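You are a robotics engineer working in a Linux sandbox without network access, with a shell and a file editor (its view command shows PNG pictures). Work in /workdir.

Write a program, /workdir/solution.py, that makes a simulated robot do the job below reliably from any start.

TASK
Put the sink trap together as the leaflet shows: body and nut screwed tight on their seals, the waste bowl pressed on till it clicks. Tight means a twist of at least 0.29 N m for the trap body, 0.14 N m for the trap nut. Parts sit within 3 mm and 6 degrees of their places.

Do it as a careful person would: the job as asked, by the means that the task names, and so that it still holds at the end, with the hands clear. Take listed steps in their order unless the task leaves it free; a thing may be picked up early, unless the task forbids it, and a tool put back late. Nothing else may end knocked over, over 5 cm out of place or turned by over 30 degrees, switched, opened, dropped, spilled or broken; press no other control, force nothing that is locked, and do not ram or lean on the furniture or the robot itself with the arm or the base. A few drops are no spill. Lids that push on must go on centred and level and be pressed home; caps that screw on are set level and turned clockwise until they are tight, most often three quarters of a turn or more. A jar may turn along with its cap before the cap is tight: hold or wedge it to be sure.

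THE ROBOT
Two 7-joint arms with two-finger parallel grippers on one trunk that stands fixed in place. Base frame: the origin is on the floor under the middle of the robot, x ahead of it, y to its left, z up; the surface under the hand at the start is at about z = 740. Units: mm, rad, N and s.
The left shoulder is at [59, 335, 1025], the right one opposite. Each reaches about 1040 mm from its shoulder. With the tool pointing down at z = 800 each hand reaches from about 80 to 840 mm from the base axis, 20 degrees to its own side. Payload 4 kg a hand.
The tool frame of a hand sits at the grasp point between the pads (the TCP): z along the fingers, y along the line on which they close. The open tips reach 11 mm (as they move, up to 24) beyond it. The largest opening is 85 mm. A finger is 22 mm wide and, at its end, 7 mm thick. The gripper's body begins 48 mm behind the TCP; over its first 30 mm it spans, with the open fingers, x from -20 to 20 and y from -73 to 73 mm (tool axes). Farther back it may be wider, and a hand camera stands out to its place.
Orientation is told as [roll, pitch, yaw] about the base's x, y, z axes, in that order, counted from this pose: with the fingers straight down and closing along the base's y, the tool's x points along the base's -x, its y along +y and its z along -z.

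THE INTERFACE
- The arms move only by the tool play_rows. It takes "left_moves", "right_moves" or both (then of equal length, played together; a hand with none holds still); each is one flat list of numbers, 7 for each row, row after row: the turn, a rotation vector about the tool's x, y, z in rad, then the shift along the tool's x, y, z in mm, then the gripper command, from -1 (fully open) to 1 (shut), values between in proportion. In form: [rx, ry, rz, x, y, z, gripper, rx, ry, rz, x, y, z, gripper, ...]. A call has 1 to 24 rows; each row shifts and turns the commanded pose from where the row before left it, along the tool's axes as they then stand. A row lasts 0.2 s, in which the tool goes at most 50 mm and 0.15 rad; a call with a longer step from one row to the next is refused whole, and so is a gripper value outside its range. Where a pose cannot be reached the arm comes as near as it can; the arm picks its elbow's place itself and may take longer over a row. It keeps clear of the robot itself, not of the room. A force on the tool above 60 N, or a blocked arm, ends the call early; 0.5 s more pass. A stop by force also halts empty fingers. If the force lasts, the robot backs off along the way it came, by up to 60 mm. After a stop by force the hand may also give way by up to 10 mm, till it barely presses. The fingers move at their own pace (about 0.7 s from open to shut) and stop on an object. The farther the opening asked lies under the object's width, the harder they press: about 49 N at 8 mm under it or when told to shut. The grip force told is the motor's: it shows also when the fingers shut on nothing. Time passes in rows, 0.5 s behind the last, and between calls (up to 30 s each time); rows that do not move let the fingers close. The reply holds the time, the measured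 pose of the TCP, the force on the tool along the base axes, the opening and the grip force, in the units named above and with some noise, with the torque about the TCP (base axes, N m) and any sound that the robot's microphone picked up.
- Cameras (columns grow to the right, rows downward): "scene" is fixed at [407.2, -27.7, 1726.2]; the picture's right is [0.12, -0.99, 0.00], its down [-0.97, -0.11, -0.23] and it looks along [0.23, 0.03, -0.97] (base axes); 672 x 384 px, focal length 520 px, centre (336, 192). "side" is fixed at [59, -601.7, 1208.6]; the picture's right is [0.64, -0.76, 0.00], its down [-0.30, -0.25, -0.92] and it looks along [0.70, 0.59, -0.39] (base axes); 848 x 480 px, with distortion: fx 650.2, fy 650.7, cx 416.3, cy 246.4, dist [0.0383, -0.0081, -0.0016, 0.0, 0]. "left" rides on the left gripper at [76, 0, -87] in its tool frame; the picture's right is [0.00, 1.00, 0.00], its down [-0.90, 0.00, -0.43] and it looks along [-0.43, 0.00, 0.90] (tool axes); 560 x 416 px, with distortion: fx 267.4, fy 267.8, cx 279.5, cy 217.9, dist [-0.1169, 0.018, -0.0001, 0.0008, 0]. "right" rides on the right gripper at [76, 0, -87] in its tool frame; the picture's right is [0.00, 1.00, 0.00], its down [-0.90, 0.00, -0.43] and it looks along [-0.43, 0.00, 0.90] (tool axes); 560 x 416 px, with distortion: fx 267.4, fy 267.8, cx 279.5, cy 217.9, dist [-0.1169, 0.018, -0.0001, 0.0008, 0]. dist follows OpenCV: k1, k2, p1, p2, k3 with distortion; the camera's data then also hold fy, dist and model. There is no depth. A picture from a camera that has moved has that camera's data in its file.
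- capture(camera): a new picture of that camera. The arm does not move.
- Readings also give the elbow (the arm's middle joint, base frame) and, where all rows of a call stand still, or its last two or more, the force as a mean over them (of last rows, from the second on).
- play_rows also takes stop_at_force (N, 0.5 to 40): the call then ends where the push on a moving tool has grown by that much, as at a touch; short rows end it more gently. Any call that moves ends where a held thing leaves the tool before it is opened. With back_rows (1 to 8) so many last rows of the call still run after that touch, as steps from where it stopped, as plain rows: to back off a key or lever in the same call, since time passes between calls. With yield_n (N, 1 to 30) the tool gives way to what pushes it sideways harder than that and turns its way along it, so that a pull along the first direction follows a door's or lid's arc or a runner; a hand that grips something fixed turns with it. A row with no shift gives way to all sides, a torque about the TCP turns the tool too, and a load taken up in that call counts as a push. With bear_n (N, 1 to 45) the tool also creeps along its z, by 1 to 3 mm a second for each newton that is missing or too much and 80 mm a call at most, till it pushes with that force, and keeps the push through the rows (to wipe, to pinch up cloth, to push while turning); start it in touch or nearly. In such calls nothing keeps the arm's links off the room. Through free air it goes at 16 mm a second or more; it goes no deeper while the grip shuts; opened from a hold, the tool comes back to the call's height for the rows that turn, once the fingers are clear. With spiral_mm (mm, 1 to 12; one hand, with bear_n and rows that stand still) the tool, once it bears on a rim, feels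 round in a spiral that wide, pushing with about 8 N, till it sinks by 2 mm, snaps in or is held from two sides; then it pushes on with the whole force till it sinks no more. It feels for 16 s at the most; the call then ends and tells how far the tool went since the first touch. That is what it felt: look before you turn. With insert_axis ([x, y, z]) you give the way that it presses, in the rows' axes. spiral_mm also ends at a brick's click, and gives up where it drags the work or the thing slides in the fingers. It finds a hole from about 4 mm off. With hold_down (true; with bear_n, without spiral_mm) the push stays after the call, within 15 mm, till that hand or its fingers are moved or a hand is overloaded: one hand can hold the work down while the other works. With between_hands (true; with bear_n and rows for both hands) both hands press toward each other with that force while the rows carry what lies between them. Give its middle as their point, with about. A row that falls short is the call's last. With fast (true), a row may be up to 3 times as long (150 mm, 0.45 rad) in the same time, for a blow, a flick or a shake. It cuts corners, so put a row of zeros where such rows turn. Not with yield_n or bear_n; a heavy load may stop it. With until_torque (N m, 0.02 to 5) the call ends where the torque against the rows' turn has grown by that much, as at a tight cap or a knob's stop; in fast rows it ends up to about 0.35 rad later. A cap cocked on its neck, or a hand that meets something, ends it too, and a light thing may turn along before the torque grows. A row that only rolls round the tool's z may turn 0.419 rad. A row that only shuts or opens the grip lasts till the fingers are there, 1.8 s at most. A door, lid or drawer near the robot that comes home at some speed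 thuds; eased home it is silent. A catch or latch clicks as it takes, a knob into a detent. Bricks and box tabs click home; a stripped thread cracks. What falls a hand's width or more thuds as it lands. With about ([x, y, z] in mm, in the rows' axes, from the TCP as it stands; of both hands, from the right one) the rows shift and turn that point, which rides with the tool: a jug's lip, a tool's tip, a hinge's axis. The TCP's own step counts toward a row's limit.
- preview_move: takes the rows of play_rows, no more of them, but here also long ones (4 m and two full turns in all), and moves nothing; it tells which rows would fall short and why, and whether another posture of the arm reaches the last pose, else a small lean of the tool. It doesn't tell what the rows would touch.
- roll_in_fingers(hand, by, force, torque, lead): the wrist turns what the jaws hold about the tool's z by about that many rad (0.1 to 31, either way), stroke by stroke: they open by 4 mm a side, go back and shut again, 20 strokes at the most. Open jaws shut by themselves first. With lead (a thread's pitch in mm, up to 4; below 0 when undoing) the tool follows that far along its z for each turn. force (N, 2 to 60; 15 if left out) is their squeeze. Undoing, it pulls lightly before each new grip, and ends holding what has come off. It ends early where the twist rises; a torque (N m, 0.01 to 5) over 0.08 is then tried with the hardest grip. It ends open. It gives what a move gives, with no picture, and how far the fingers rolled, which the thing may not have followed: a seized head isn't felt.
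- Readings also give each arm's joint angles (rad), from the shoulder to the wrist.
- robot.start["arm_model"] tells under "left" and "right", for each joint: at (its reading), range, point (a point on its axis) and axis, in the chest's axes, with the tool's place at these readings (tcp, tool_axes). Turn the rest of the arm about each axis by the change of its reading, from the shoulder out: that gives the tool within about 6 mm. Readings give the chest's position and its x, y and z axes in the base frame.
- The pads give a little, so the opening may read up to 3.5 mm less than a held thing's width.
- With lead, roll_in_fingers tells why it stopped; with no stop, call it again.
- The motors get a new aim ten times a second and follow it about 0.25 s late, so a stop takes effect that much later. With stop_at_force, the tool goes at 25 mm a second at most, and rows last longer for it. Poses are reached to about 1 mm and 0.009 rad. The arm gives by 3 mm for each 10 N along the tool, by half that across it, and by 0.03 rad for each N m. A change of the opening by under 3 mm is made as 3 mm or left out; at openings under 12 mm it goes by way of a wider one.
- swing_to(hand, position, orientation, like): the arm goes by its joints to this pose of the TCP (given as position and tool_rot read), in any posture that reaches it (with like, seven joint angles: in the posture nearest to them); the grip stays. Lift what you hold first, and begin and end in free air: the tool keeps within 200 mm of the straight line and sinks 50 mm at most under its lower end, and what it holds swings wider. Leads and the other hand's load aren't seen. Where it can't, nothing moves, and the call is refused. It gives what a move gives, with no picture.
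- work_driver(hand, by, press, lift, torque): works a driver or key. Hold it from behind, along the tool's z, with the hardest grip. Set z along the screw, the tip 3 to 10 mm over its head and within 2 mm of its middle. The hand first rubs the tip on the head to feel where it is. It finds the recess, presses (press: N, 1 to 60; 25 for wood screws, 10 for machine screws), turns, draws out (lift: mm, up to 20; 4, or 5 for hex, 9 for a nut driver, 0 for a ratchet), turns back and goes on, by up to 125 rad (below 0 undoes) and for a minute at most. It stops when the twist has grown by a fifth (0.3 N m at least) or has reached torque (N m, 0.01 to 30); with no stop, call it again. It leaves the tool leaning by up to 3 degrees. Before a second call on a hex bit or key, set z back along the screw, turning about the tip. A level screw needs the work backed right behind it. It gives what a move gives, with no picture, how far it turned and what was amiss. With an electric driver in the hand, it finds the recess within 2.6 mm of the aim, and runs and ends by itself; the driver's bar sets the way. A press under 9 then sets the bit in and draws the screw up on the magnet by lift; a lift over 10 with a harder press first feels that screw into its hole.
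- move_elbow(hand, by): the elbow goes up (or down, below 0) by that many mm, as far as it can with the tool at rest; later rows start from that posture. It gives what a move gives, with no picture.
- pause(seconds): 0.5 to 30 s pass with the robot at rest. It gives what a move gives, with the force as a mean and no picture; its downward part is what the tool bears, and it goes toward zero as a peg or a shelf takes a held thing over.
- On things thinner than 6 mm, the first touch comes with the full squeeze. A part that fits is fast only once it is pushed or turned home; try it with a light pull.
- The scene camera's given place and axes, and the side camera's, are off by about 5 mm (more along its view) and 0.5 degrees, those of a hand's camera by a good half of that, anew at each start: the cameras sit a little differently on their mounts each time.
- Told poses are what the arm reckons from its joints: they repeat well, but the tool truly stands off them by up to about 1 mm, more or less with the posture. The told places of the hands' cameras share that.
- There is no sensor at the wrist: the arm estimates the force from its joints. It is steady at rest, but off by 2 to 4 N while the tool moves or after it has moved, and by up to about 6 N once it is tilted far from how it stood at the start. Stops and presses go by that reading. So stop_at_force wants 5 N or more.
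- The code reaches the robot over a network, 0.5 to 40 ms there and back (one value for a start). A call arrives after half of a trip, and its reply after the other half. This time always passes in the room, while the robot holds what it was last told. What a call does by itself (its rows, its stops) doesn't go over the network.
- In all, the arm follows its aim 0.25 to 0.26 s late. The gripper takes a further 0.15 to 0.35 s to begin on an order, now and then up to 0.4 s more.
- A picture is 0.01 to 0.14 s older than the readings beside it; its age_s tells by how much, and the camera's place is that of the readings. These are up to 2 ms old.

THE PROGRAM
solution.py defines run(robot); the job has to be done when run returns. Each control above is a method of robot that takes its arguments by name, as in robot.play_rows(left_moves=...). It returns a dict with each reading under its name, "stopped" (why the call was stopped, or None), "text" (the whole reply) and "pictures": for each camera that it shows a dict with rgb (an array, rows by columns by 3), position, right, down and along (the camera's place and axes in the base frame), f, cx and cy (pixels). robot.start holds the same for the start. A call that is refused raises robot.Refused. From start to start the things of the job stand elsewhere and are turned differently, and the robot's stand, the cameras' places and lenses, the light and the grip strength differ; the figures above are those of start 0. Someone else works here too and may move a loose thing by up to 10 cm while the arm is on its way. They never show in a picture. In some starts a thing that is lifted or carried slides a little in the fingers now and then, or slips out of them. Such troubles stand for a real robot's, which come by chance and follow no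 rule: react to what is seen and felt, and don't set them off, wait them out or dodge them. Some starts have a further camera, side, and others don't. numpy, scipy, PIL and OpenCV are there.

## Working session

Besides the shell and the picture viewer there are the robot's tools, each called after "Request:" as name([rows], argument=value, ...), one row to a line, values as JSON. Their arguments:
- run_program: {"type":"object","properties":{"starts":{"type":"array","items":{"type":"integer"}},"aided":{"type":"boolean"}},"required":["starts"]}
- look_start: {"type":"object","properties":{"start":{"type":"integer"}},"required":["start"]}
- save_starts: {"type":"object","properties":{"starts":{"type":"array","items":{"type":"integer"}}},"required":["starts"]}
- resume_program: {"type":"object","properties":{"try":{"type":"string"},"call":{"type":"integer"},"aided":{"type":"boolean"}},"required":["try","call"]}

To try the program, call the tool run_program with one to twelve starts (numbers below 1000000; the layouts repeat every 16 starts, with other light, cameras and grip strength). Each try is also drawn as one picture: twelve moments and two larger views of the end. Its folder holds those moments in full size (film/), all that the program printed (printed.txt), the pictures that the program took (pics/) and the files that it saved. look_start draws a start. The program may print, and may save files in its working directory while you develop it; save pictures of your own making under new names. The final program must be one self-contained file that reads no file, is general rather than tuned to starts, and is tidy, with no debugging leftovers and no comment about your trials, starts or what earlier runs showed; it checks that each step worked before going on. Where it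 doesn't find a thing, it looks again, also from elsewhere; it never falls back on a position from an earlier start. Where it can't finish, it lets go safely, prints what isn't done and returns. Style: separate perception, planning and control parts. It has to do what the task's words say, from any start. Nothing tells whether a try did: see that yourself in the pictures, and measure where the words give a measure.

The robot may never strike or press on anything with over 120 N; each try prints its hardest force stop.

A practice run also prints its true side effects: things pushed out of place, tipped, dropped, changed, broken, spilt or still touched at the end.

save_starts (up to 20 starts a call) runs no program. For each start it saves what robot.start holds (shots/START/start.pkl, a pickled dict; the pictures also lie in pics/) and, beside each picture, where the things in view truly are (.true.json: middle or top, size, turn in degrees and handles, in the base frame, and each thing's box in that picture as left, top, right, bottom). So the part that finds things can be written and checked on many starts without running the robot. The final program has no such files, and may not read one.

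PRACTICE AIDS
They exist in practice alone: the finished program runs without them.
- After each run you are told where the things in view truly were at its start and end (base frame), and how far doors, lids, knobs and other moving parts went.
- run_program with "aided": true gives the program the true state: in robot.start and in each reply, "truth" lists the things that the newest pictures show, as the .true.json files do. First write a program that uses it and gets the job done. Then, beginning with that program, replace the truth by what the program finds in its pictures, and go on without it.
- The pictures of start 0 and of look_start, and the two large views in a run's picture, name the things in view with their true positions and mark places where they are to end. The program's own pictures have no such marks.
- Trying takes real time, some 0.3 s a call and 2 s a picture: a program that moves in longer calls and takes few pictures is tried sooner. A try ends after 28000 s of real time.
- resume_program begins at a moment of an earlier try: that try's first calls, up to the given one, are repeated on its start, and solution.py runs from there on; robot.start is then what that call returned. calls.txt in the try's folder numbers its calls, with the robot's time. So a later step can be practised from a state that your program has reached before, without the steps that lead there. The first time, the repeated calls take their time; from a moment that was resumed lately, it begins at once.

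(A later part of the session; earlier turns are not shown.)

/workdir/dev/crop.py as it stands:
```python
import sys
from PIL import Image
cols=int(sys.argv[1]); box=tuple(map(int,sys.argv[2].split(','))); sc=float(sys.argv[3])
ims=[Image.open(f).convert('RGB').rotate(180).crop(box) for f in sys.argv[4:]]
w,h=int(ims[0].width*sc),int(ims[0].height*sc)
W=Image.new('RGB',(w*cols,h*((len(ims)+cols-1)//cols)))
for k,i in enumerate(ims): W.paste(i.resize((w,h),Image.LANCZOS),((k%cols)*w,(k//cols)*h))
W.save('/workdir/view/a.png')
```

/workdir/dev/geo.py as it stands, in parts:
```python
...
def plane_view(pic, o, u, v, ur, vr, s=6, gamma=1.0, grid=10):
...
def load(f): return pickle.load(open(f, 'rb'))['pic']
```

View /workdir/view/a.png

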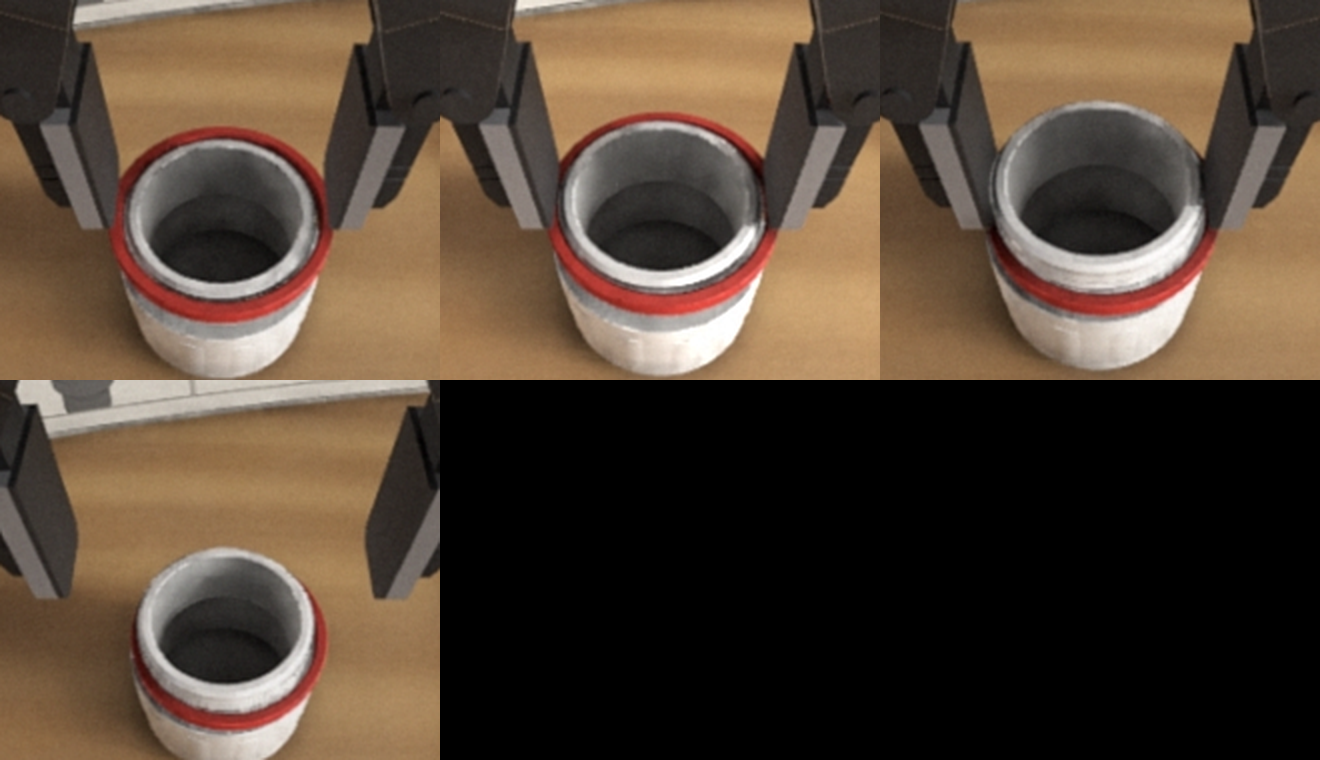

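```bash
cd /workdir; cat > dev/base.py <<'EOF'
import numpy as np, cv2, pickle
from scipy.spatial.transform import Rotation as Rot
np.set_printoptions(suppress=True, linewidth=200)
R0 = np.diag([-1.0, 1.0, -1.0])
def rpy_to_R(rpy): return Rot.from_euler('xyz', rpy).as_matrix() @ R0
def R_to_rpy(R): return Rot.from_matrix(R @ R0.T).as_euler('xyz')
def grip_cmd(gap): return float(np.clip(1 - 2 * gap / 85.0, -1, 1))
def down(yaw=0.0): return rpy_to_R([0, 0, yaw])
def side_R(heading, dip): return rpy_to_R([0, -(np.pi / 2 - dip), heading])
class Bot:
    def __init__(s, robot):
        s.r = robot; s.last = robot.start; s.n = 0
        s.truth = {}
        s.note(robot.start)
        s.grip = {h: (grip_cmd(s.last[h + '_finger_gap']) if s.last[h + '_grip_force'] < 5 else 1.0) for h in ('left', 'right')}
        s.cmd = {h: s.pose(h) for h in ('left', 'right')}
    def note(s, rep):
        for t in rep.get('truth') or []:
            s.truth[t['name']] = t
        if 'left_position' in rep: s.last = rep
        return rep
    def pose(s, h):
        return np.array(s.last[h + '_position'], float), rpy_to_R(s.last[h + '_tool_rot'])
    def sync(s, h): s.cmd[h] = s.pose(h)
    def rows(s, h, p1, R1, step=40.0, turn=0.14, grip=None):
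        p, R = s.cmd[h]
        if grip is not None: s.grip[h] = grip
        rv = Rot.from_matrix(R.T @ R1).as_rotvec()
        n = int(max(1, np.ceil(np.linalg.norm(p1 - p) / step), np.ceil(np.linalg.norm(rv) / turn)))
        out = []
        for i in range(n):
            Ri = R @ Rot.from_rotvec(rv * i / n).as_matrix()
            out.append(list(rv / n) + list(Ri.T @ (p1 - p) / n) + [s.grip[h]])
        return out
    def play(s, h, rows, **kw):
        rep = s.note(s.r.play_rows(**{h + '_moves': [float(x) for r in rows for x in r]}, **kw))
        p, R = s.cmd[h]
        for r in rows:
            p = p + R @ np.array(r[3:6], float); R = R @ Rot.from_rotvec(r[:3]).as_matrix()
        s.cmd[h] = (p, R)
        if rep['stopped'] or 'bear_n' in kw: s.sync(h)
        return rep
    def say(s, h, tag=''):
        r = s.last
        print(tag, h, 't', r['t'], 'p', r[h + '_position'], r[h + '_tool_rot'], 'F', r[h + '_wrist_force'], 'T', r[h + '_wrist_torque'], 'gap', r[h + '_finger_gap'], r[h + '_grip_force'], (r['stopped'] or '')[:300], extra(r))
    def move(s, h, p1, R1=None, step=40.0, turn=0.14, grip=None, quiet=False, **kw):
        p1 = np.array(p1, float)
        if R1 is None: R1 = s.cmd[h][1]
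        while True:
            rows = s.rows(h, p1, R1, step, turn, grip)
            rep = s.play(h, rows[:24], **kw)
            if len(rows) <= 24 or rep['stopped']: break
        p, R = s.pose(h)
        if not quiet: print(h, 'move', np.round(p1, 1), 'err', np.round(p - p1, 1), np.round(Rot.from_matrix(R @ R1.T).as_rotvec(), 3), 'F', rep[h + '_wrist_force'], (rep['stopped'] or '')[:200], extra(rep))
        return rep
    def fine(s, h, p1, R1=None):
        if R1 is None: R1 = s.cmd[h][1]
        s.move(h, p1, R1, quiet=True)
        p, R = s.pose(h)
        if np.linalg.norm(p - p1) > 1.2 or Rot.from_matrix(R @ R1.T).magnitude() > 0.012: s.sync(h)
        return s.move(h, p1, R1)
    def set_grip(s, h, g):
        s.grip[h] = g
        rep = s.play(h, [[0] * 6 + [g]])
        s.say(h, 'grip')
        return rep
    def snap(s, cam, name):
        rep = s.note(s.r.capture(camera=cam))
        pic = rep['pictures'][cam]
        pickle.dump({'pic': pic, 'rep': {k: v for k, v in rep.items() if k != 'pictures'}}, open(f'{name}.pkl', 'wb'))
        cv2.imwrite(f'{name}.png', pic['rgb'][:, :, ::-1])
        return pic
    def tr(s, *names):
        for n in names:
            t = s.truth.get(n)
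            if t: print('   truth', n, t['centre'], 'yaw', t['yaw'], 'tilt', t['tilt'], t['foot_top_z'], {k: v for k, v in t.items() if k not in ('name', 'centre', 'yaw', 'tilt', 'foot_top_z', 'size', 'box')})
def extra(r):
    return ' | '.join(l for l in r['text'].split('\n') if not l.startswith(('t:', 'left_', 'right_', 'chest', 'stopped', 'left joints', 'right joints')))
def cam_pose(target, dist, R):
    along = R @ np.array([-0.43, 0, 0.903])
    return np.array(target, float) - dist * along - R @ np.array([76, 0, -87.0])
EOF
cat > dev/e5.py <<'EOF'
def run(robot):
    b = Bot(robot)
    b.move('right', [560, -120, 900], down(0), grip=grip_cmd(58))
    R = side_R(-np.pi / 2 , 0.6)
    p = cam_pose([560, -120, 1000], 380, R)
    b.move('left', [500, 250, 1000], down(-1.0))
    b.move('left', p, R)
    b.snap('left', 'g0')
    b.move('right', [560, -120, 900], down(np.pi / 2))
    b.snap('left', 'g1')
    b.set_grip('right', -1)
    b.snap('left', 'g2')
    b.set_grip('right', grip_cmd(40))
    b.snap('left', 'g3')
    b.snap('side', 'g4')
    print(b.last['text'])
EOF
cat dev/base.py dev/e5.py > solution.py
```

```text
(no output)
```

Request:
run_program(starts=[3], aided=true)

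```text
start 3: the program ran to its end; ended at 11 s after 11 calls; force stops 0; side effects: none; picture: runs/007_start3/film.png
truly, at the start (base frame, mm): trap cup middle [625.0, 40.0, 767.0], turned 70.0 degrees; cup seal middle [587.0, 227.0, 754.0], turned -90.0 degrees; dip pipe middle [687.0, 213.0, 794.0], turned -90.0 degrees; pipe seal middle [587.0, 323.0, 755.0], turned -90.0 degrees; waste strainer middle [683.0, -129.0, 752.0], turned -90.0 degrees; waste stopper middle [587.0, -223.0, 760.0], turned -90.0 degrees; trap body middle [679.0, 308.0, 781.0], turned -90.0 degrees; trap nut middle [587.0, -127.0, 755.0], turned -90.0 degrees; waste bowl middle [683.0, -221.0, 765.0], turned -90.0 degrees; parts tray middle [635.0, -175.0, 746.0], turned -90.0 degrees; parts tray middle [635.0, 275.0, 746.0], turned -90.0 degrees; leaflet middle [889.0, -25.0, 873.0], turned -78.0 degrees
truly, at the end (base frame, mm): trap cup middle [625.0, 40.0, 767.0], turned 70.0 degrees; cup seal middle [587.0, 227.0, 754.0], turned -90.0 degrees; dip pipe middle [687.0, 213.0, 794.0], turned -90.0 degrees; pipe seal middle [587.0, 323.0, 755.0], turned -90.0 degrees; waste strainer middle [683.0, -129.0, 752.0], turned -90.0 degrees; waste stopper middle [587.0, -223.0, 760.0], turned -90.0 degrees; trap body middle [679.0, 308.0, 781.0], turned -90.0 degrees; trap nut middle [587.0, -127.0, 755.0], turned -90.0 degrees; waste bowl middle [683.0, -221.0, 765.0], turned -90.0 degrees; parts tray middle [635.0, -175.0, 746.0], turned -90.0 degrees; parts tray middle [635.0, 275.0, 746.0], turned -90.0 degrees; leaflet middle [889.0, -25.0, 873.0], turned -78.0 degrees; drying peg middle [355.0, -261.0, 550.0], turned -90.0 degrees; parts tray middle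 [460.0, -285.0, 512.0], turned -90.0 degrees
right move [ 560. -120.  900.] err [-0.2  0.3 -0.3] [0.001 0.    0.002] F [-1.0, 1.2, 0.7]  
left move [ 500.  250. 1000.] err [-0.3 -0.1  0.4] [-0.002 -0.006 -0.002] F [0.2, -0.4, -0.7]  
left move [ 560.   140.8 1072.5] err [-38.1  66.9 -45. ] [0.58  0.168 0.329] F [-0.2, -0.2, -0.4]  left hand out of reach, approached as far as the arm can: row 4 (row 4: joint 6, 7 at its end (1 is at the shoulder); short by 17.0 mm and 0.14 rad)
right move [ 560. -120.  900.] err [-0.9  0.1 -0.2] [ 0.     0.001 -0.388] F [0.8, 1.2, 1.4]  right hand out of reach, approached as far as the arm can: row 10 (row 10: joint 6, 7 at its end (1 is at the shoulder); short by 1.0 mm and 0.122 rad)
grip right t 9.1 p [559.1, -119.8, 899.7] [0.001, 0.0, 1.183] F [0.6, 0.7, 1.4] T [-0.23, 0.13, 0.1] gap 85.3 0.1  
grip right t 10.7 p [559.1, -119.8, 899.7] [0.001, 0.0, 1.183] F [0.7, 0.7, 1.4] T [-0.22, 0.14, 0.1] gap 40.5 0.1  
t: 10.7
left_position: [521.8, 207.9, 1027.6]
left_tool_rot: [-0.068, -0.37, -1.187]
left_wrist_force: [0.0, -0.1, -0.3]
left_mean force: [0.01, -0.1, -0.35]
left_wrist_torque: [0.12, 0.12, 0.06]
left_finger_gap: 85.3
left_grip_force: 0.1
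left_joint angles: [-0.412, 1.461, -2.424, 1.546, 1.381, 2.046, 3.06]
left_elbow: [435.8, 512.0, 1075.2]
right_position: [559.1, -119.8, 899.7]
right_tool_rot: [0.001, 0.0, 1.183]
right_wrist_force: [0.7, 0.7, 1.4]
right_mean force: [0.64, 0.77, 1.36]
right_wrist_torque: [-0.22, 0.14, 0.1]
right_finger_gap: 40.5
right_grip_force: 0.1
right_joint angles: [-0.091, 1.504, -2.047, 1.349, 1.607, 2.051, 3.06]
right_elbow: [476.0, -383.0, 1059.0]
right joints allow a turn about the tool's z of: [6.109, 0.0]
chest position: [0.1, -0.2, 1025.0]
chest axes: [[1.0, 0.0, 0.0], [0.0, 1.0, 0.0], [0.0, 0.0, 1.0]]
```

```bash
cd /workdir; cat > dev/e5.py <<'EOF'
def run(robot):
    b = Bot(robot)
    b.move('left', [420, 250, 1000], down(0))
    b.move('right', [700, -20, 1000], down(0), grip=grip_cmd(58))
    R = side_R(-0.2, 0.5)
    p = cam_pose([700, -20, 1100], 380, R)
    b.move('left', p + [0, 80, 0], R)
    b.snap('left', 'g0')
    b.move('right', [700, -20, 1000], down(-np.pi / 2 - 0.4))
    b.snap('left', 'g1')
    b.move('right', [700, -20, 1000], down(-np.pi + 0.2))
    b.move('right', [700, -20, 1000], down(-np.pi - 0.4))
    b.snap('left', 'g2')
    b.set_grip('right', -1)
    b.snap('left', 'g3')
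    b.set_grip('right', grip_cmd(40))
    b.snap('left', 'g4')
    print(b.last['text'])
EOF
cat dev/base.py dev/e5.py > solution.py
```

```text
(no output)
```

Request:
run_program(starts=[3], aided=true)

```text
start 3: the program ran to its end; ended at 16 s after 13 calls; force stops 0; side effects: none; picture: runs/008_start3/film.png
truly, at the start (base frame, mm): trap cup middle [625.0, 40.0, 767.0], turned 70.0 degrees; cup seal middle [587.0, 227.0, 754.0], turned -90.0 degrees; dip pipe middle [687.0, 213.0, 794.0], turned -90.0 degrees; pipe seal middle [587.0, 323.0, 755.0], turned -90.0 degrees; waste strainer middle [683.0, -129.0, 752.0], turned -90.0 degrees; waste stopper middle [587.0, -223.0, 760.0], turned -90.0 degrees; trap body middle [679.0, 308.0, 781.0], turned -90.0 degrees; trap nut middle [587.0, -127.0, 755.0], turned -90.0 degrees; waste bowl middle [683.0, -221.0, 765.0], turned -90.0 degrees; parts tray middle [635.0, -175.0, 746.0], turned -90.0 degrees; parts tray middle [635.0, 275.0, 746.0], turned -90.0 degrees; leaflet middle [889.0, -25.0, 873.0], turned -78.0 degrees
truly, at the end (base frame, mm): trap cup middle [625.0, 40.0, 767.0], turned 70.0 degrees; cup seal middle [587.0, 227.0, 754.0], turned -90.0 degrees; dip pipe middle [687.0, 213.0, 794.0], turned -90.0 degrees; pipe seal middle [587.0, 323.0, 755.0], turned -90.0 degrees; waste strainer middle [683.0, -129.0, 752.0], turned -90.0 degrees; waste stopper middle [587.0, -223.0, 760.0], turned -90.0 degrees; trap body middle [679.0, 308.0, 781.0], turned -90.0 degrees; trap nut middle [587.0, -127.0, 755.0], turned -90.0 degrees; waste bowl middle [683.0, -221.0, 765.0], turned -90.0 degrees; leaflet middle [889.0, -25.0, 873.0], turned -78.0 degrees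; parts tray middle [635.0, -175.0, 746.0], turned -90.0 degrees; parts tray middle [635.0, 275.0, 746.0], turned -90.0 degrees
left move [ 420.  250. 1000.] err [-0.1  0.2  0.2] [ 0.    -0.002  0.002] F [-0.1, -0.8, 0.2]  
right move [ 700.  -20. 1000.] err [-26.7 -20.8   0.7] [ 0.001 -0.002  0.002] F [-0.3, 1.0, 1.3]  right hand out of reach, approached as far as the arm can: row 6 (row 6: joint 4 at its end (1 is at the shoulder); short by 33.0 mm and 0.0 rad)
left move [ 438.6  113.  1146.1] err [-0.4 -0.4 -0.6] [-0.002  0.003 -0.   ] F [-0.9, -1.0, -0.2]  
right move [ 700.  -20. 1000.] err [-26.6 -21.1  -0.1] [-0.001 -0.003  0.001] F [-0.8, 1.4, 0.9]  
right move [ 700.  -20. 1000.] err [-27.2 -20.5   0.6] [ 0.001 -0.004 -0.004] F [-0.2, 2.1, 0.7]  
right move [ 700.  -20. 1000.] err [-27.  -20.4   0.3] [ 0.003 -0.003 -0.006] F [0.6, 0.9, 0.8]  
grip right t 14.4 p [673.1, -40.5, 1000.5] [-0.004, 0.002, 2.738] F [0.5, 0.8, 0.9] T [-0.17, 0.09, -0.05] gap 85.3 0.0  
grip right t 15.7 p [673.1, -40.5, 1000.4] [-0.004, 0.002, 2.738] F [0.5, 0.8, 0.9] T [-0.16, 0.07, -0.07] gap 40.5 0.0  
t: 15.7
left_position: [438.3, 112.7, 1145.5]
left_tool_rot: [-0.005, -1.068, -0.196]
left_wrist_force: [-0.5, -0.3, -1.3]
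left_mean force: [-0.54, -0.32, -1.22]
left_wrist_torque: [0.16, -0.11, 0.4]
left_finger_gap: 85.3
left_grip_force: 0.0
left_joint angles: [-0.44, -0.431, -0.918, 2.217, 0.164, 0.178, 2.571]
left_elbow: [-107.2, 260.0, 1405.2]
right_position: [673.1, -40.5, 1000.4]
right_tool_rot: [-0.004, 0.002, 2.738]
right_wrist_force: [0.5, 0.8, 0.9]
right_mean force: [0.52, 0.83, 0.88]
right_wrist_torque: [-0.16, 0.07, -0.07]
right_finger_gap: 40.5
right_grip_force: 0.0
right_joint angles: [0.428, 1.145, -0.34, 0.08, 0.328, 1.916, -0.859]
right_elbow: [410.1, -177.0, 1199.9]
right joints allow a turn about the tool's z of: [2.094, -3.84]
chest position: [0.1, -0.2, 1025.0]
chest axes: [[1.0, 0.0, 0.0], [0.0, 1.0, 0.0], [0.0, 0.0, 1.0]]
```

```bash
cd /workdir; cat > dev/m2.py <<'EOF'
import sys; sys.path.insert(0,'dev')
from geo import *
from base import rpy_to_R
from PIL import Image
ims=[]
for n,ax in (('g1',0),('g2',1),('g3',1)):
    d=pickle.load(open(f'runs/008_start3/{n}.pkl','rb')); r=d['rep']
    p=np.array(r['right_position']); R=rpy_to_R(r['right_tool_rot'])
    c=R.T@(d['pic']['position']-p); print(c)
    ims.append(plane_view(d['pic'],p,R[:,ax],-R[:,2],(-100,110),(-30,200),2.6,0.5,20))
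Image.fromarray(np.hstack(ims)).save('view/a.png')
EOF
python3 dev/m2.py
```

```text
Traceback (most recent call last):
  File "/workdir/dev/m2.py", line 8, in <module>
    p=np.array(r['right_position']); R=rpy_to_R(r['right_tool_rot'])
               ~^^^^^^^^^^^^^^^^^^
KeyError: 'right_position'
```

View /workdir/view/a.png

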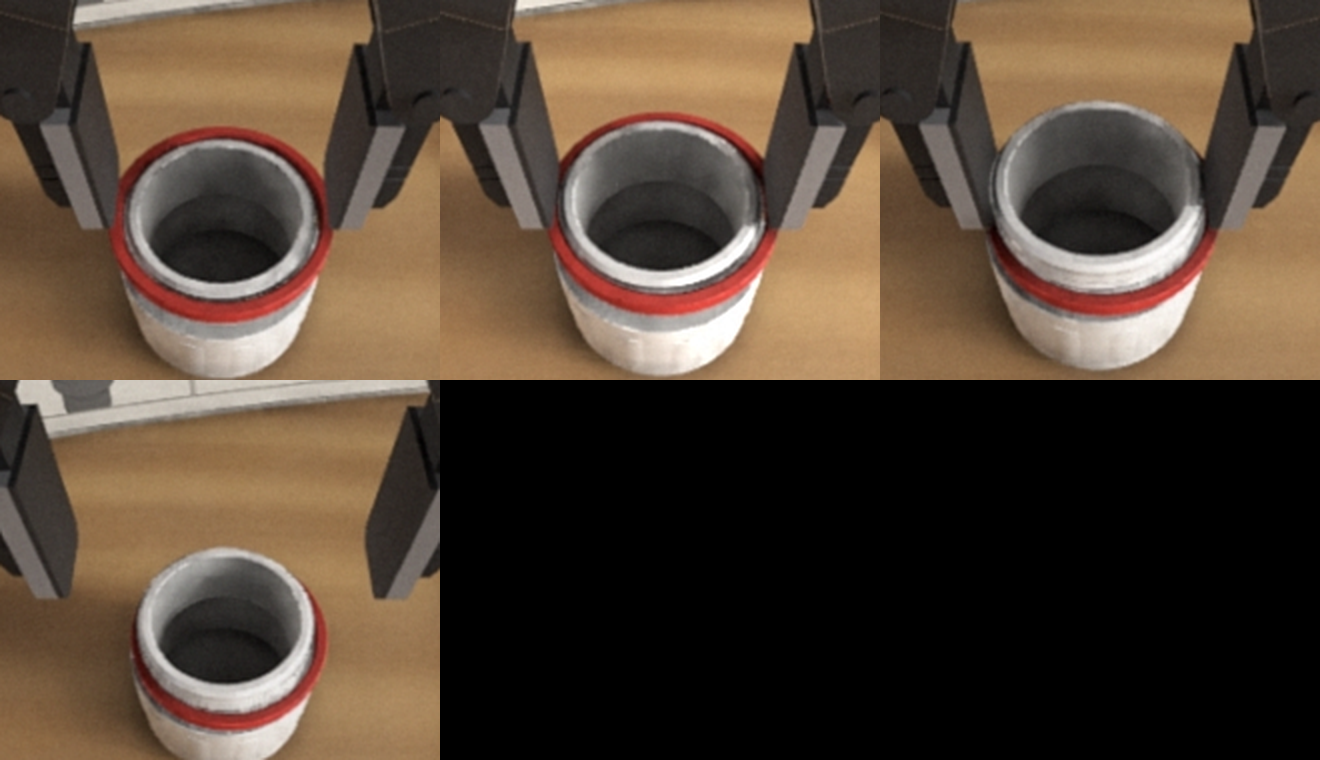

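```bash
cd /workdir; python3 -c "
import pickle; d=pickle.load(open('runs/008_start3/g1.pkl','rb')); print(d['rep'])" | cut -c1-900; cat > dev/m2.py <<'EOF'
import sys; sys.path.insert(0,'dev')
from geo import *
from base import rpy_to_R
from PIL import Image
ims=[]
for n,ax,yaw in (('g1',0,-np.pi/2-0.4),('g2',1,2.738),('g3',1,2.738)):
    d=pickle.load(open(f'runs/008_start3/{n}.pkl','rb')); r=d['rep']
    p=np.array([673.2,-40.8,1000.2]); R=rpy_to_R([0,0,yaw])
    c=R.T@(d['pic']['position']-p); print(c)
    ims.append(plane_view(d['pic'],p,R[:,ax],-R[:,2],(-100,110),(-30,200),2.6,0.5,20))
Image.fromarray(np.hstack(ims)).save('view/a.png')
EOF
python3 dev/m2.py
```

```text
{'stopped': None, 'text': 'taken', 'taken': '', 'truth': [{'name': 'trap cup', 'centre': [625.0, 40.0, 767.0], 'size': [58.0, 58.0, 54.0], 'yaw': 70.0, 'tilt': 0, 'foot_top_z': [740.0, 794.0]}, {'name': 'cup seal', 'centre': [587.0, 227.0, 754.0], 'size': [58.0, 58.0, 5.0], 'yaw': -90.0, 'tilt': 0, 'foot_top_z': [752.0, 757.0]}, {'name': 'dip pipe', 'centre': [687.0, 213.0, 794.0], 'size': [32.0, 32.0, 100.0], 'yaw': -90.0, 'tilt': 0, 'foot_top_z': [744.0, 844.0]}, {'name': 'pipe seal', 'centre': [587.0, 323.0, 755.0], 'size': [40.0, 40.0, 6.0], 'yaw': -90.0, 'tilt': 0, 'foot_top_z': [752.0, 758.0]}, {'name': 'waste strainer', 'centre': [683.0, -129.0, 752.0], 'size': [59.0, 59.0, 17.0], 'yaw': -90.0, 'tilt': 0, 'foot_top_z': [744.0, 761.0]}, {'name': 'waste stopper', 'centre': [587.0, -223.0, 760.0], 'size': [39.0, 39.0, 32.0], 'yaw': -90.0, 'tilt': 0, 'foot_top_z': [744.0, 776.0]}, {'n
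[  27.39270791 -386.90947204 -119.5       ]
[-387.00538739  -26.00250241 -119.4       ]
[-387.00538739  -26.00250241 -119.5       ]
```

View /workdir/view/a.png

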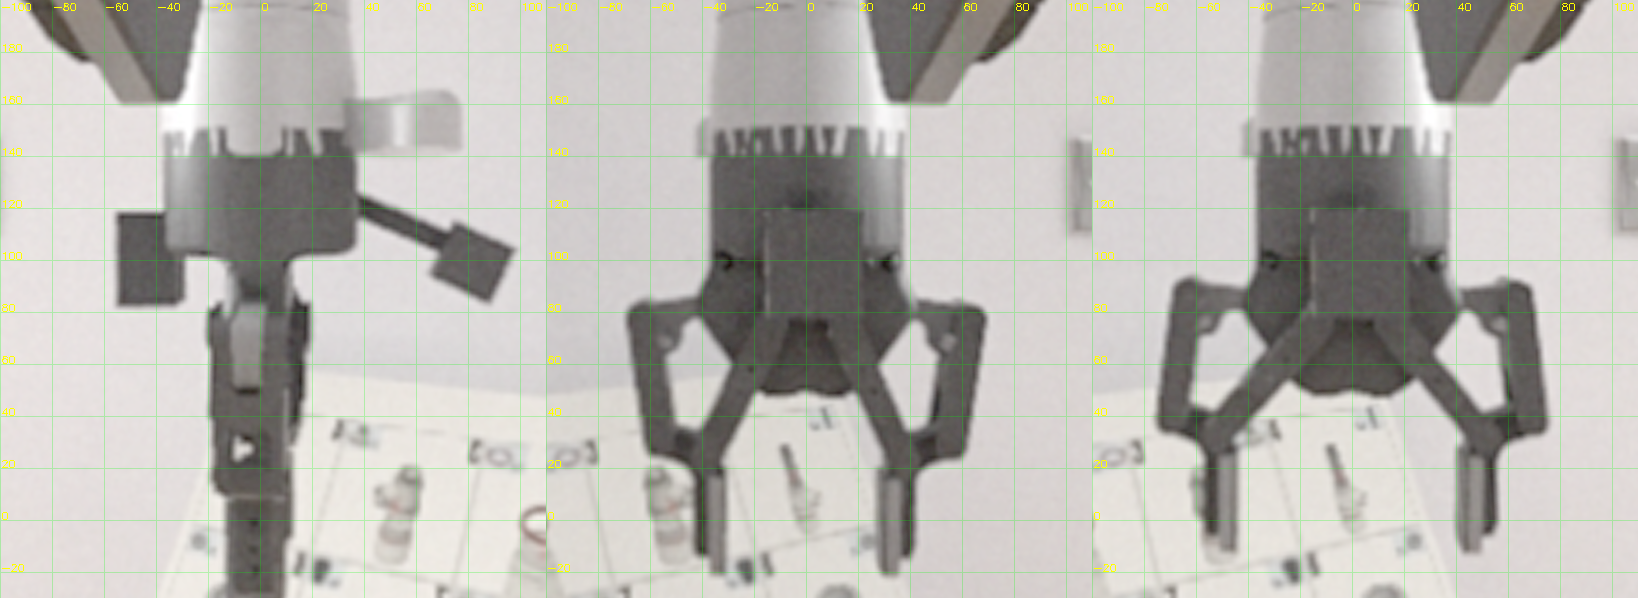

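```bash
cd /workdir; cat > dev/e6.py <<'EOF'
def run(robot):
    b = Bot(robot)
    h = 'left'
    b.move('right', [450, -300, 950], down(0))
    # move the cup to a nearer spot
    b.move(h, [625, 40, 860], down(0)); b.fine(h, [625, 40, 800])
    b.set_grip(h, grip_cmd(44))
    b.move(h, [625, 40, 815]); b.move(h, [480, 0, 815], step=25); b.fine(h, [480, 0, 803]); b.move(h, [480, 0, 799], step=2, stop_at_force=5)
    b.set_grip(h, grip_cmd(72)); b.move(h, [480, 0, 860]); b.snap(h, 'c0'); b.tr('trap cup')
    b.move(h, [587, 227, 860]); b.fine(h, [587, 227, 770])
    b.set_grip(h, grip_cmd(56.5))
    b.move(h, [587, 227, 840], step=25); b.move(h, [480, 0, 840], step=25); b.fine(h, [480, 0, 815]); b.snap(h, 'c1'); b.tr('cup seal', 'trap cup')
    b.move(h, [480, 0, 801], step=2, stop_at_force=5); b.say(h); b.snap(h, 'c2'); b.tr('cup seal', 'trap cup')
    b.set_grip(h, grip_cmd(66)); b.move(h, [480, 0, 825]); b.set_grip(h, grip_cmd(51.5)); b.fine(h, [480, 0, 818])
    rep = b.play(h, [[0] * 6 + [b.grip[h]]] * 16, bear_n=20); b.say(h, 'bear'); b.snap(h, 'c3'); b.tr('cup seal', 'trap cup')
    b.move(h, [480, 0, 860], grip=grip_cmd(66)); b.snap(h, 'c4'); b.tr('cup seal', 'trap cup')
    b.move(h, [600, 250, 890]); b.move(h, [679, 321.5, 880]); b.fine(h, [679, 321.5, 825]); b.set_grip(h, 1); b.snap(h, 'c5'); b.tr('trap body')
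    b.move(h, [679, 321.5, 900], step=25); b.move(h, [600, 321.5, 900], step=25); b.move(h, [480, 0, 900], down(0), step=25); b.fine(h, [480, 0, 885]); b.snap(h, 'c6'); b.tr('trap body', 'trap cup')
EOF
cat dev/base.py dev/e6.py > solution.py
```

```text
(no output)
```

Request:
run_program(starts=[3], aided=true)

```text
start 3: the program ran to its end; ended at 51 s after 45 calls; force stops 0; side effects: trap body is still touched; picture: runs/009_start3/film.png
truly, at the start (base frame, mm): trap cup middle [625.0, 40.0, 767.0], turned 70.0 degrees; cup seal middle [587.0, 227.0, 754.0], turned -90.0 degrees; dip pipe middle [687.0, 213.0, 794.0], turned -90.0 degrees; pipe seal middle [587.0, 323.0, 755.0], turned -90.0 degrees; waste strainer middle [683.0, -129.0, 752.0], turned -90.0 degrees; waste stopper middle [587.0, -223.0, 760.0], turned -90.0 degrees; trap body middle [679.0, 308.0, 781.0], turned -90.0 degrees; trap nut middle [587.0, -127.0, 755.0], turned -90.0 degrees; waste bowl middle [683.0, -221.0, 765.0], turned -90.0 degrees; parts tray middle [635.0, -175.0, 746.0], turned -90.0 degrees; parts tray middle [635.0, 275.0, 746.0], turned -90.0 degrees; leaflet middle [889.0, -25.0, 873.0], turned -78.0 degrees
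truly, at the end (base frame, mm): trap cup middle [481.0, 1.0, 767.0], turned 70.0 degrees; cup seal middle [587.0, 227.0, 754.0], turned -90.0 degrees; dip pipe middle [687.0, 213.0, 794.0], turned -90.0 degrees; pipe seal middle [587.0, 323.0, 755.0], turned -90.0 degrees; waste strainer middle [683.0, -129.0, 752.0], turned -90.0 degrees; waste stopper middle [587.0, -223.0, 760.0], turned -90.0 degrees; trap body middle [480.0, -14.0, 840.0], turned -90.0 degrees; trap nut middle [587.0, -127.0, 755.0], turned -90.0 degrees; waste bowl middle [683.0, -221.0, 765.0], turned -90.0 degrees; parts tray middle [635.0, -175.0, 746.0], turned -90.0 degrees; parts tray middle [635.0, 275.0, 746.0], turned -90.0 degrees; leaflet middle [889.0, -25.0, 873.0], turned -78.0 degrees; drying peg middle [355.0, -261.0, 550.0], turned -90.0 degrees; measuring cap middle [368.0, -351.0, 515.0], turned -90.0 degrees; parts tray middle [460.0, -285.0, 512.0], turned -90.0 degrees
-0.1] [0.002 0.    0.001] F [0.1, 0.7, -1.0]  
left move [480.   0. 815.] err [0.1 1.1 0.3] [0. 0. 0.] F [-1.1, 0.3, -0.3]  
   truth cup seal [587.0, 227.0, 754.0] yaw -90.0 tilt 0 [752.0, 757.0] {}
   truth trap cup [481.0, 0.0, 767.0] yaw 70.0 tilt 0 [740.0, 794.0] {}
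left move [480.   0. 801.] err [ 0.4  1.  -0.5] [0. 0. 0.] F [-0.3, 0.8, -0.1]  
 left t 27.9 p [480.4, 1.0, 800.5] [0.0, 0.0, 0.0] F [-0.3, 0.8, -0.1] T [-0.05, -0.07, 0.07] gap 56.8 0.1  
   truth cup seal [587.0, 227.0, 754.0] yaw -90.0 tilt 0 [752.0, 757.0] {}
   truth trap cup [481.0, 0.0, 767.0] yaw 70.0 tilt 0 [740.0, 794.0] {}
grip left t 29.1 p [480.2, 1.0, 801.0] [0.0, 0.0, 0.0] F [0.6, 0.8, -0.2] T [-0.04, 0.08, 0.04] gap 65.6 0.0  
left move [480.   0. 825.] err [0.2 0.8 0.6] [0. 0. 0.] F [-0.3, 0.9, -1.2]  
grip left t 30.9 p [480.4, 0.5, 824.5] [0.0, 0.0, 0.0] F [0.0, 0.6, -1.3] T [-0.14, -0.05, 0.09] gap 51.7 0.2  
left move [480.   0. 818.] err [ 0.5  1.  -0.4] [0. 0. 0.] F [-0.7, 0.8, -0.4]  
bear left t 36.0 p [481.3, -1.5, 796.4] [0.003, -0.009, 0.0] F [-3.0, 1.7, 20.3] T [0.3, 0.12, 0.15] gap 51.3 5.2  
   truth cup seal [587.0, 227.0, 754.0] yaw -90.0 tilt 0 [752.0, 757.0] {}
   truth trap cup [482.0, -1.0, 767.0] yaw 70.0 tilt 0 [740.0, 794.0] {}
left move [480.   0. 860.] err [ -0.6   2.3 -12.4] [-0.003  0.006 -0.   ] F [-0.4, -0.1, -1.7]  
   truth cup seal [587.0, 227.0, 754.0] yaw -90.0 tilt 0 [752.0, 757.0] {}
   truth trap cup [481.0, 1.0, 767.0] yaw 70.0 tilt 0 [740.0, 794.0] {}
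left move [600. 250. 890.] err [ -0.3   2.  -13.9] [-0.006  0.007 -0.002] F [-0.6, -0.9, -1.1]  
left move [679.  321.5 880. ] err [ -0.2   2.6 -15.9] [-0.006  0.007 -0.   ] F [-0.9, -1.0, -1.2]  
left move [679.  321.5 825. ] err [-0.8  1.  -5.4] [ 0.     0.009 -0.   ] F [-0.1, 0.8, -1.2]  
grip left t 43.5 p [679.2, 322.8, 824.6] [0.002, -0.007, 0.0] F [0.4, 0.4, 3.8] T [-0.25, 0.19, 0.0] gap 38.8 46.0  
   truth trap body [680.0, 309.0, 781.0] yaw -90.0 tilt 0 [744.0, 818.0] {}
left move [679.  321.5 900. ] err [-0.3  1.6 -4.6] [0.002 0.004 0.   ] F [-1.4, 0.2, -1.8]  
left move [600.  321.5 900. ] err [-1.   2.1 -4.8] [0.004 0.002 0.   ] F [-0.6, 0.2, -1.5]  
left move [480.   0. 900.] err [ 0.   0.1 -5.5] [0.003 0.005 0.002] F [0.2, 0.9, -1.8]  
left move [480.   0. 885.] err [ 0.3 -0.  -0.7] [ 0.003  0.005 -0.   ] F [0.3, 0.9, -2.3]  
   truth trap body [480.0, -14.0, 840.0] yaw -90.0 tilt 1 [803.0, 878.0] {}
   truth trap cup [481.0, 1.0, 767.0] yaw 70.0 tilt 0 [740.0, 794.0] {}
```

```bash
cd /workdir; d=$(ls -d runs/* | tail -1); echo $d; cut -c1-260 $d/printed.txt; tail -2 $d/calls.txt
```

```text
runs/009_start3
right move [ 450. -300.  950.] err [-0.9 -0.3 -0.4] [ 0.006 -0.002  0.002] F [0.6, 2.6, 1.6]  
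left move [625.  40. 860.] err [0.6 0.9 1.2] [0.    0.    0.002] F [-0.9, -0.2, -1.1]  
left move [625.  40. 800.] err [-0.3 -0.5 -0.8] [0. 0. 0.] F [0.4, 0.4, -0.2]  
grip left t 8.1 p [624.6, 39.5, 799.2] [0.0, 0.0, 0.0] F [0.0, 0.1, -0.2] T [0.01, -0.01, 0.01] gap 49.0 25.0  
left move [625.  40. 815.] err [-0.4 -1.7 -1.1] [0. 0. 0.] F [-0.5, 0.6, -1.4]  
left move [480.   0. 815.] err [-0.7 -1.1 -0.1] [ 0.    -0.002  0.   ] F [0.4, 1.0, -0.6]  
left move [480.   0. 803.] err [0.2 0.2 0.4] [0. 0. 0.] F [-1.1, -0.3, -0.2]  
left move [480.   0. 799.] err [0.2 0.1 0.3] [0. 0. 0.] F [-1.1, 0.5, 0.6]  
grip left t 14.6 p [480.2, 0.2, 799.4] [0.0, 0.0, 0.0] F [-1.0, 0.6, 0.5] T [0.02, -0.1, -0.01] gap 72.8 0.1  
left move [480.   0. 860.] err [-0.6  0.8  0.4] [0. 0. 0.] F [0.0, 1.0, -0.1]  
   truth trap cup [481.0, 0.0, 767.0] yaw 70.0 tilt 0 [740.0, 794.0] {}
left move [587. 227. 860.] err [0.1 0.9 0.2] [-0.003  0.     0.   ] F [-1.1, -1.0, -1.3]  
left move [587. 227. 770.] err [0.1 0.4 0.3] [0. 0. 0.] F [-1.0, 0.5, 0.4]  
grip left t 20.6 p [587.1, 227.4, 770.3] [0.0, 0.0, 0.0] F [-0.9, 0.4, 0.4] T [-0.02, -0.13, 0.07] gap 57.1 0.6  
left move [587. 227. 840.] err [-0.5  0.6  0.2] [0.    0.    0.001] F [-0.3, -0.1, -1.6]  
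left move [480.   0. 840.] err [-0.2  0.4 -0.1] [0.002 0.    0.001] F [0.1, 0.7, -1.0]  
left move [480.   0. 815.] err [0.1 1.1 0.3] [0. 0. 0.] F [-1.1, 0.3, -0.3]  
   truth cup seal [587.0, 227.0, 754.0] yaw -90.0 tilt 0 [752.0, 757.0] {}
   truth trap cup [481.0, 0.0, 767.0] yaw 70.0 tilt 0 [740.0, 794.0] {}
left move [480.   0. 801.] err [ 0.4  1.  -0.5] [0. 0. 0.] F [-0.3, 0.8, -0.1]  
 left t 27.9 p [480.4, 1.0, 800.5] [0.0, 0.0, 0.0] F [-0.3, 0.8, -0.1] T [-0.05, -0.07, 0.07] gap 56.8 0.1  
   truth cup seal [587.0, 227.0, 754.0] yaw -90.0 tilt 0 [752.0, 757.0] {}
   truth trap cup [481.0, 0.0, 767.0] yaw 70.0 tilt 0 [740.0, 794.0] {}
grip left t 29.1 p [480.2, 1.0, 801.0] [0.0, 0.0, 0.0] F [0.6, 0.8, -0.2] T [-0.04, 0.08, 0.04] gap 65.6 0.0  
left move [480.   0. 825.] err [0.2 0.8 0.6] [0. 0. 0.] F [-0.3, 0.9, -1.2]  
grip left t 30.9 p [480.4, 0.5, 824.5] [0.0, 0.0, 0.0] F [0.0, 0.6, -1.3] T [-0.14, -0.05, 0.09] gap 51.7 0.2  
left move [480.   0. 818.] err [ 0.5  1.  -0.4] [0. 0. 0.] F [-0.7, 0.8, -0.4]  
bear left t 36.0 p [481.3, -1.5, 796.4] [0.003, -0.009, 0.0] F [-3.0, 1.7, 20.3] T [0.3, 0.12, 0.15] gap 51.3 5.2  
   truth cup seal [587.0, 227.0, 754.0] yaw -90.0 tilt 0 [752.0, 757.0] {}
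   truth trap cup [482.0, -1.0, 767.0] yaw 70.0 tilt 0 [740.0, 794.0] {}
left move [480.   0. 860.] err [ -0.6   2.3 -12.4] [-0.003  0.006 -0.   ] F [-0.4, -0.1, -1.7]  
   truth cup seal [587.0, 227.0, 754.0] yaw -90.0 tilt 0 [752.0, 757.0] {}
   truth trap cup [481.0, 1.0, 767.0] yaw 70.0 tilt 0 [740.0, 794.0] {}
left move [600. 250. 890.] err [ -0.3   2.  -13.9] [-0.006  0.007 -0.002] F [-0.6, -0.9, -1.1]  
left move [679.  321.5 880. ] err [ -0.2   2.6 -15.9] [-0.006  0.007 -0.   ] F [-0.9, -1.0, -1.2]  
left move [679.  321.5 825. ] err [-0.8  1.  -5.4] [ 0.     0.009 -0.   ] F [-0.1, 0.8, -1.2]  
grip left t 43.5 p [679.2, 322.8, 824.6] [0.002, -0.007, 0.0] F [0.4, 0.4, 3.8] T [-0.25, 0.19, 0.0] gap 38.8 46.0  
   truth trap body [680.0, 309.0, 781.0] yaw -90.0 tilt 0 [744.0, 818.0] {}
left move [679.  321.5 900. ] err [-0.3  1.6 -4.6] [0.002 0.004 0.   ] F [-1.4, 0.2, -1.8]  
left move [600.  321.5 900. ] err [-1.   2.1 -4.8] [0.004 0.002 0.   ] F [-0.6, 0.2, -1.5]  
left move [480.   0. 900.] err [ 0.   0.1 -5.5] [0.003 0.005 0.002] F [0.2, 0.9, -1.8]  
left move [480.   0. 885.] err [ 0.3 -0.  -0.7] [ 0.003  0.005 -0.   ] F [0.3, 0.9, -2.3]  
   truth trap body [480.0, -14.0, 840.0] yaw -90.0 tilt 1 [803.0, 878.0] {}
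   truth trap cup [481.0, 1.0, 767.0] yaw 70.0 tilt 0 [740.0, 794.0] {}
44 50.8 s play_rows
45 50.8 s capture
```

```bash
cd /workdir; cat > dev/e7.py <<'EOF'
def run(robot):
    b = Bot(robot)
    h = 'left'
    for name, c, d, z0, tests in (('cup seal', (587, 227), 58, 754.5, [(770, 56), (768, 57), (766, 57), (766, 57.5), (770, 55), (772, 55), (766, 53)]), ('pipe seal', (587, 323), 40, 755, [(770, 39), (773, 39), (773, 38), (770, 38), (775, 37), (771, 35)])):
        b.move(h, [c[0], c[1], 830], down(0), grip=grip_cmd(d + 10), quiet=True)
        for k, (z, g) in enumerate(tests):
            b.move(h, [c[0], c[1], z], step=15, quiet=True)
            b.grip[h] = grip_cmd(g); r1 = b.play(h, [[0] * 6 + [b.grip[h]]])
            rep = b.move(h, [c[0], c[1], z + 25], step=15, quiet=True)
            b.snap(h, f'{name[0]}{k}')
            print(name, z, g, r1['left_position'], r1['left_finger_gap'], r1['left_grip_force'], '->', rep['left_finger_gap'], rep['left_grip_force'], rep['stopped'], b.truth[name]['centre'], b.truth[name]['tilt'], b.truth[name]['size'])
            b.move(h, [c[0], c[1], z + 0.5], step=15, quiet=True)
            b.grip[h] = grip_cmd(d + 10); b.play(h, [[0] * 6 + [b.grip[h]]])
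            b.move(h, [c[0], c[1], z + 10], step=15, quiet=True)
        b.move(h, [c[0], c[1], 830], quiet=True)
EOF
cat dev/base.py dev/e7.py > solution.py
```

```text
(no output)
```

Request:
run_program(starts=[3], aided=true)

```text
start 3: the program ran to its end; ended at 86 s after 95 calls; force stops 0; side effects: none; picture: runs/010_start3/film.png
truly, at the start (base frame, mm): trap cup middle [625.0, 40.0, 767.0], turned 70.0 degrees; cup seal middle [587.0, 227.0, 754.0], turned -90.0 degrees; dip pipe middle [687.0, 213.0, 794.0], turned -90.0 degrees; pipe seal middle [587.0, 323.0, 755.0], turned -90.0 degrees; waste strainer middle [683.0, -129.0, 752.0], turned -90.0 degrees; waste stopper middle [587.0, -223.0, 760.0], turned -90.0 degrees; trap body middle [679.0, 308.0, 781.0], turned -90.0 degrees; trap nut middle [587.0, -127.0, 755.0], turned -90.0 degrees; waste bowl middle [683.0, -221.0, 765.0], turned -90.0 degrees; parts tray middle [635.0, -175.0, 746.0], turned -90.0 degrees; parts tray middle [635.0, 275.0, 746.0], turned -90.0 degrees; leaflet middle [889.0, -25.0, 873.0], turned -78.0 degrees
truly, at the end (base frame, mm): trap cup middle [625.0, 40.0, 767.0], turned 70.0 degrees; cup seal middle [588.0, 230.0, 754.0], turned -91.0 degrees; dip pipe middle [687.0, 215.0, 794.0], turned -90.0 degrees; pipe seal middle [585.0, 323.0, 755.0], turned -88.0 degrees; waste strainer middle [683.0, -129.0, 752.0], turned -90.0 degrees; waste stopper middle [587.0, -223.0, 760.0], turned -90.0 degrees; trap body middle [679.0, 309.0, 781.0], turned -90.0 degrees; trap nut middle [587.0, -127.0, 755.0], turned -90.0 degrees; waste bowl middle [683.0, -221.0, 765.0], turned -90.0 degrees; parts tray middle [635.0, 277.0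, 746.0], turned -90.0 degrees; parts tray middle [635.0, -175.0, 746.0], turned -90.0 degrees; leaflet middle [889.0, -25.0, 873.0], turned -78.0 degrees
cup seal 770 56 [586.8, 227.1, 769.8] 56.8 1.0 -> 56.4 0.0 None [587.0, 227.0, 754.0] 0 [58.0, 58.0, 5.0]
cup seal 768 57 [586.8, 227.3, 768.2] 57.5 0.8 -> 57.5 0.8 None [587.0, 227.0, 779.0] 0 [58.0, 58.0, 5.0]
cup seal 766 57 [586.3, 227.0, 765.8] 57.5 0.6 -> 57.5 0.3 None [588.0, 227.0, 779.0] 0 [58.0, 58.0, 5.0]
cup seal 766 57.5 [587.0, 227.3, 766.2] 58.1 0.6 -> 57.5 0.1 None [587.0, 227.0, 778.0] 0 [58.0, 58.0, 5.0]
cup seal 770 55 [586.4, 227.2, 770.3] 56.1 0.6 -> 55.8 0.1 None [588.0, 227.0, 754.0] 0 [58.0, 58.0, 5.0]
cup seal 772 55 [586.7, 227.0, 772.8] 55.1 0.5 -> 54.7 0.0 None [588.0, 227.0, 754.0] 0 [58.0, 58.0, 5.0]
cup seal 766 53 [587.1, 227.3, 766.9] 53.7 0.3 -> 54.1 1.2 None [588.0, 227.0, 773.0] 0 [58.0, 58.0, 5.0]
pipe seal 770 39 [586.5, 322.9, 771.2] 38.8 0.2 -> 38.8 0.7 None [587.0, 323.0, 780.0] 0 [40.0, 40.0, 6.0]
pipe seal 773 39 [587.1, 323.0, 773.8] 38.8 0.1 -> 38.8 0.1 None [586.0, 323.0, 755.0] 0 [40.0, 40.0, 6.0]
pipe seal 773 38 [586.8, 323.4, 773.7] 38.4 1.2 -> 38.1 0.0 None [586.0, 323.0, 755.0] 0 [40.0, 40.0, 6.0]
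pipe seal 770 38 [586.8, 322.9, 771.7] 38.1 0.8 -> 38.1 0.1 None [586.0, 321.0, 755.0] 0 [40.0, 40.0, 6.0]
pipe seal 775 37 [586.2, 323.0, 775.8] 37.7 1.0 -> 36.7 0.1 None [585.0, 323.0, 755.0] 0 [40.0, 40.0, 6.0]
pipe seal 771 35 [586.2, 323.1, 772.2] 35.7 0.7 -> 35.4 1.2 None [584.0, 323.0, 774.0] 0 [40.0, 40.0, 6.0]
```

```bash
cd /workdir/runs/010_start3; python3 ../../dev/crop.py 4 190,60,370,220 2.2 c1.png c2.png c3.png c6.png p0.png p1.png p3.png p5.png
```

```text
(no output)
```

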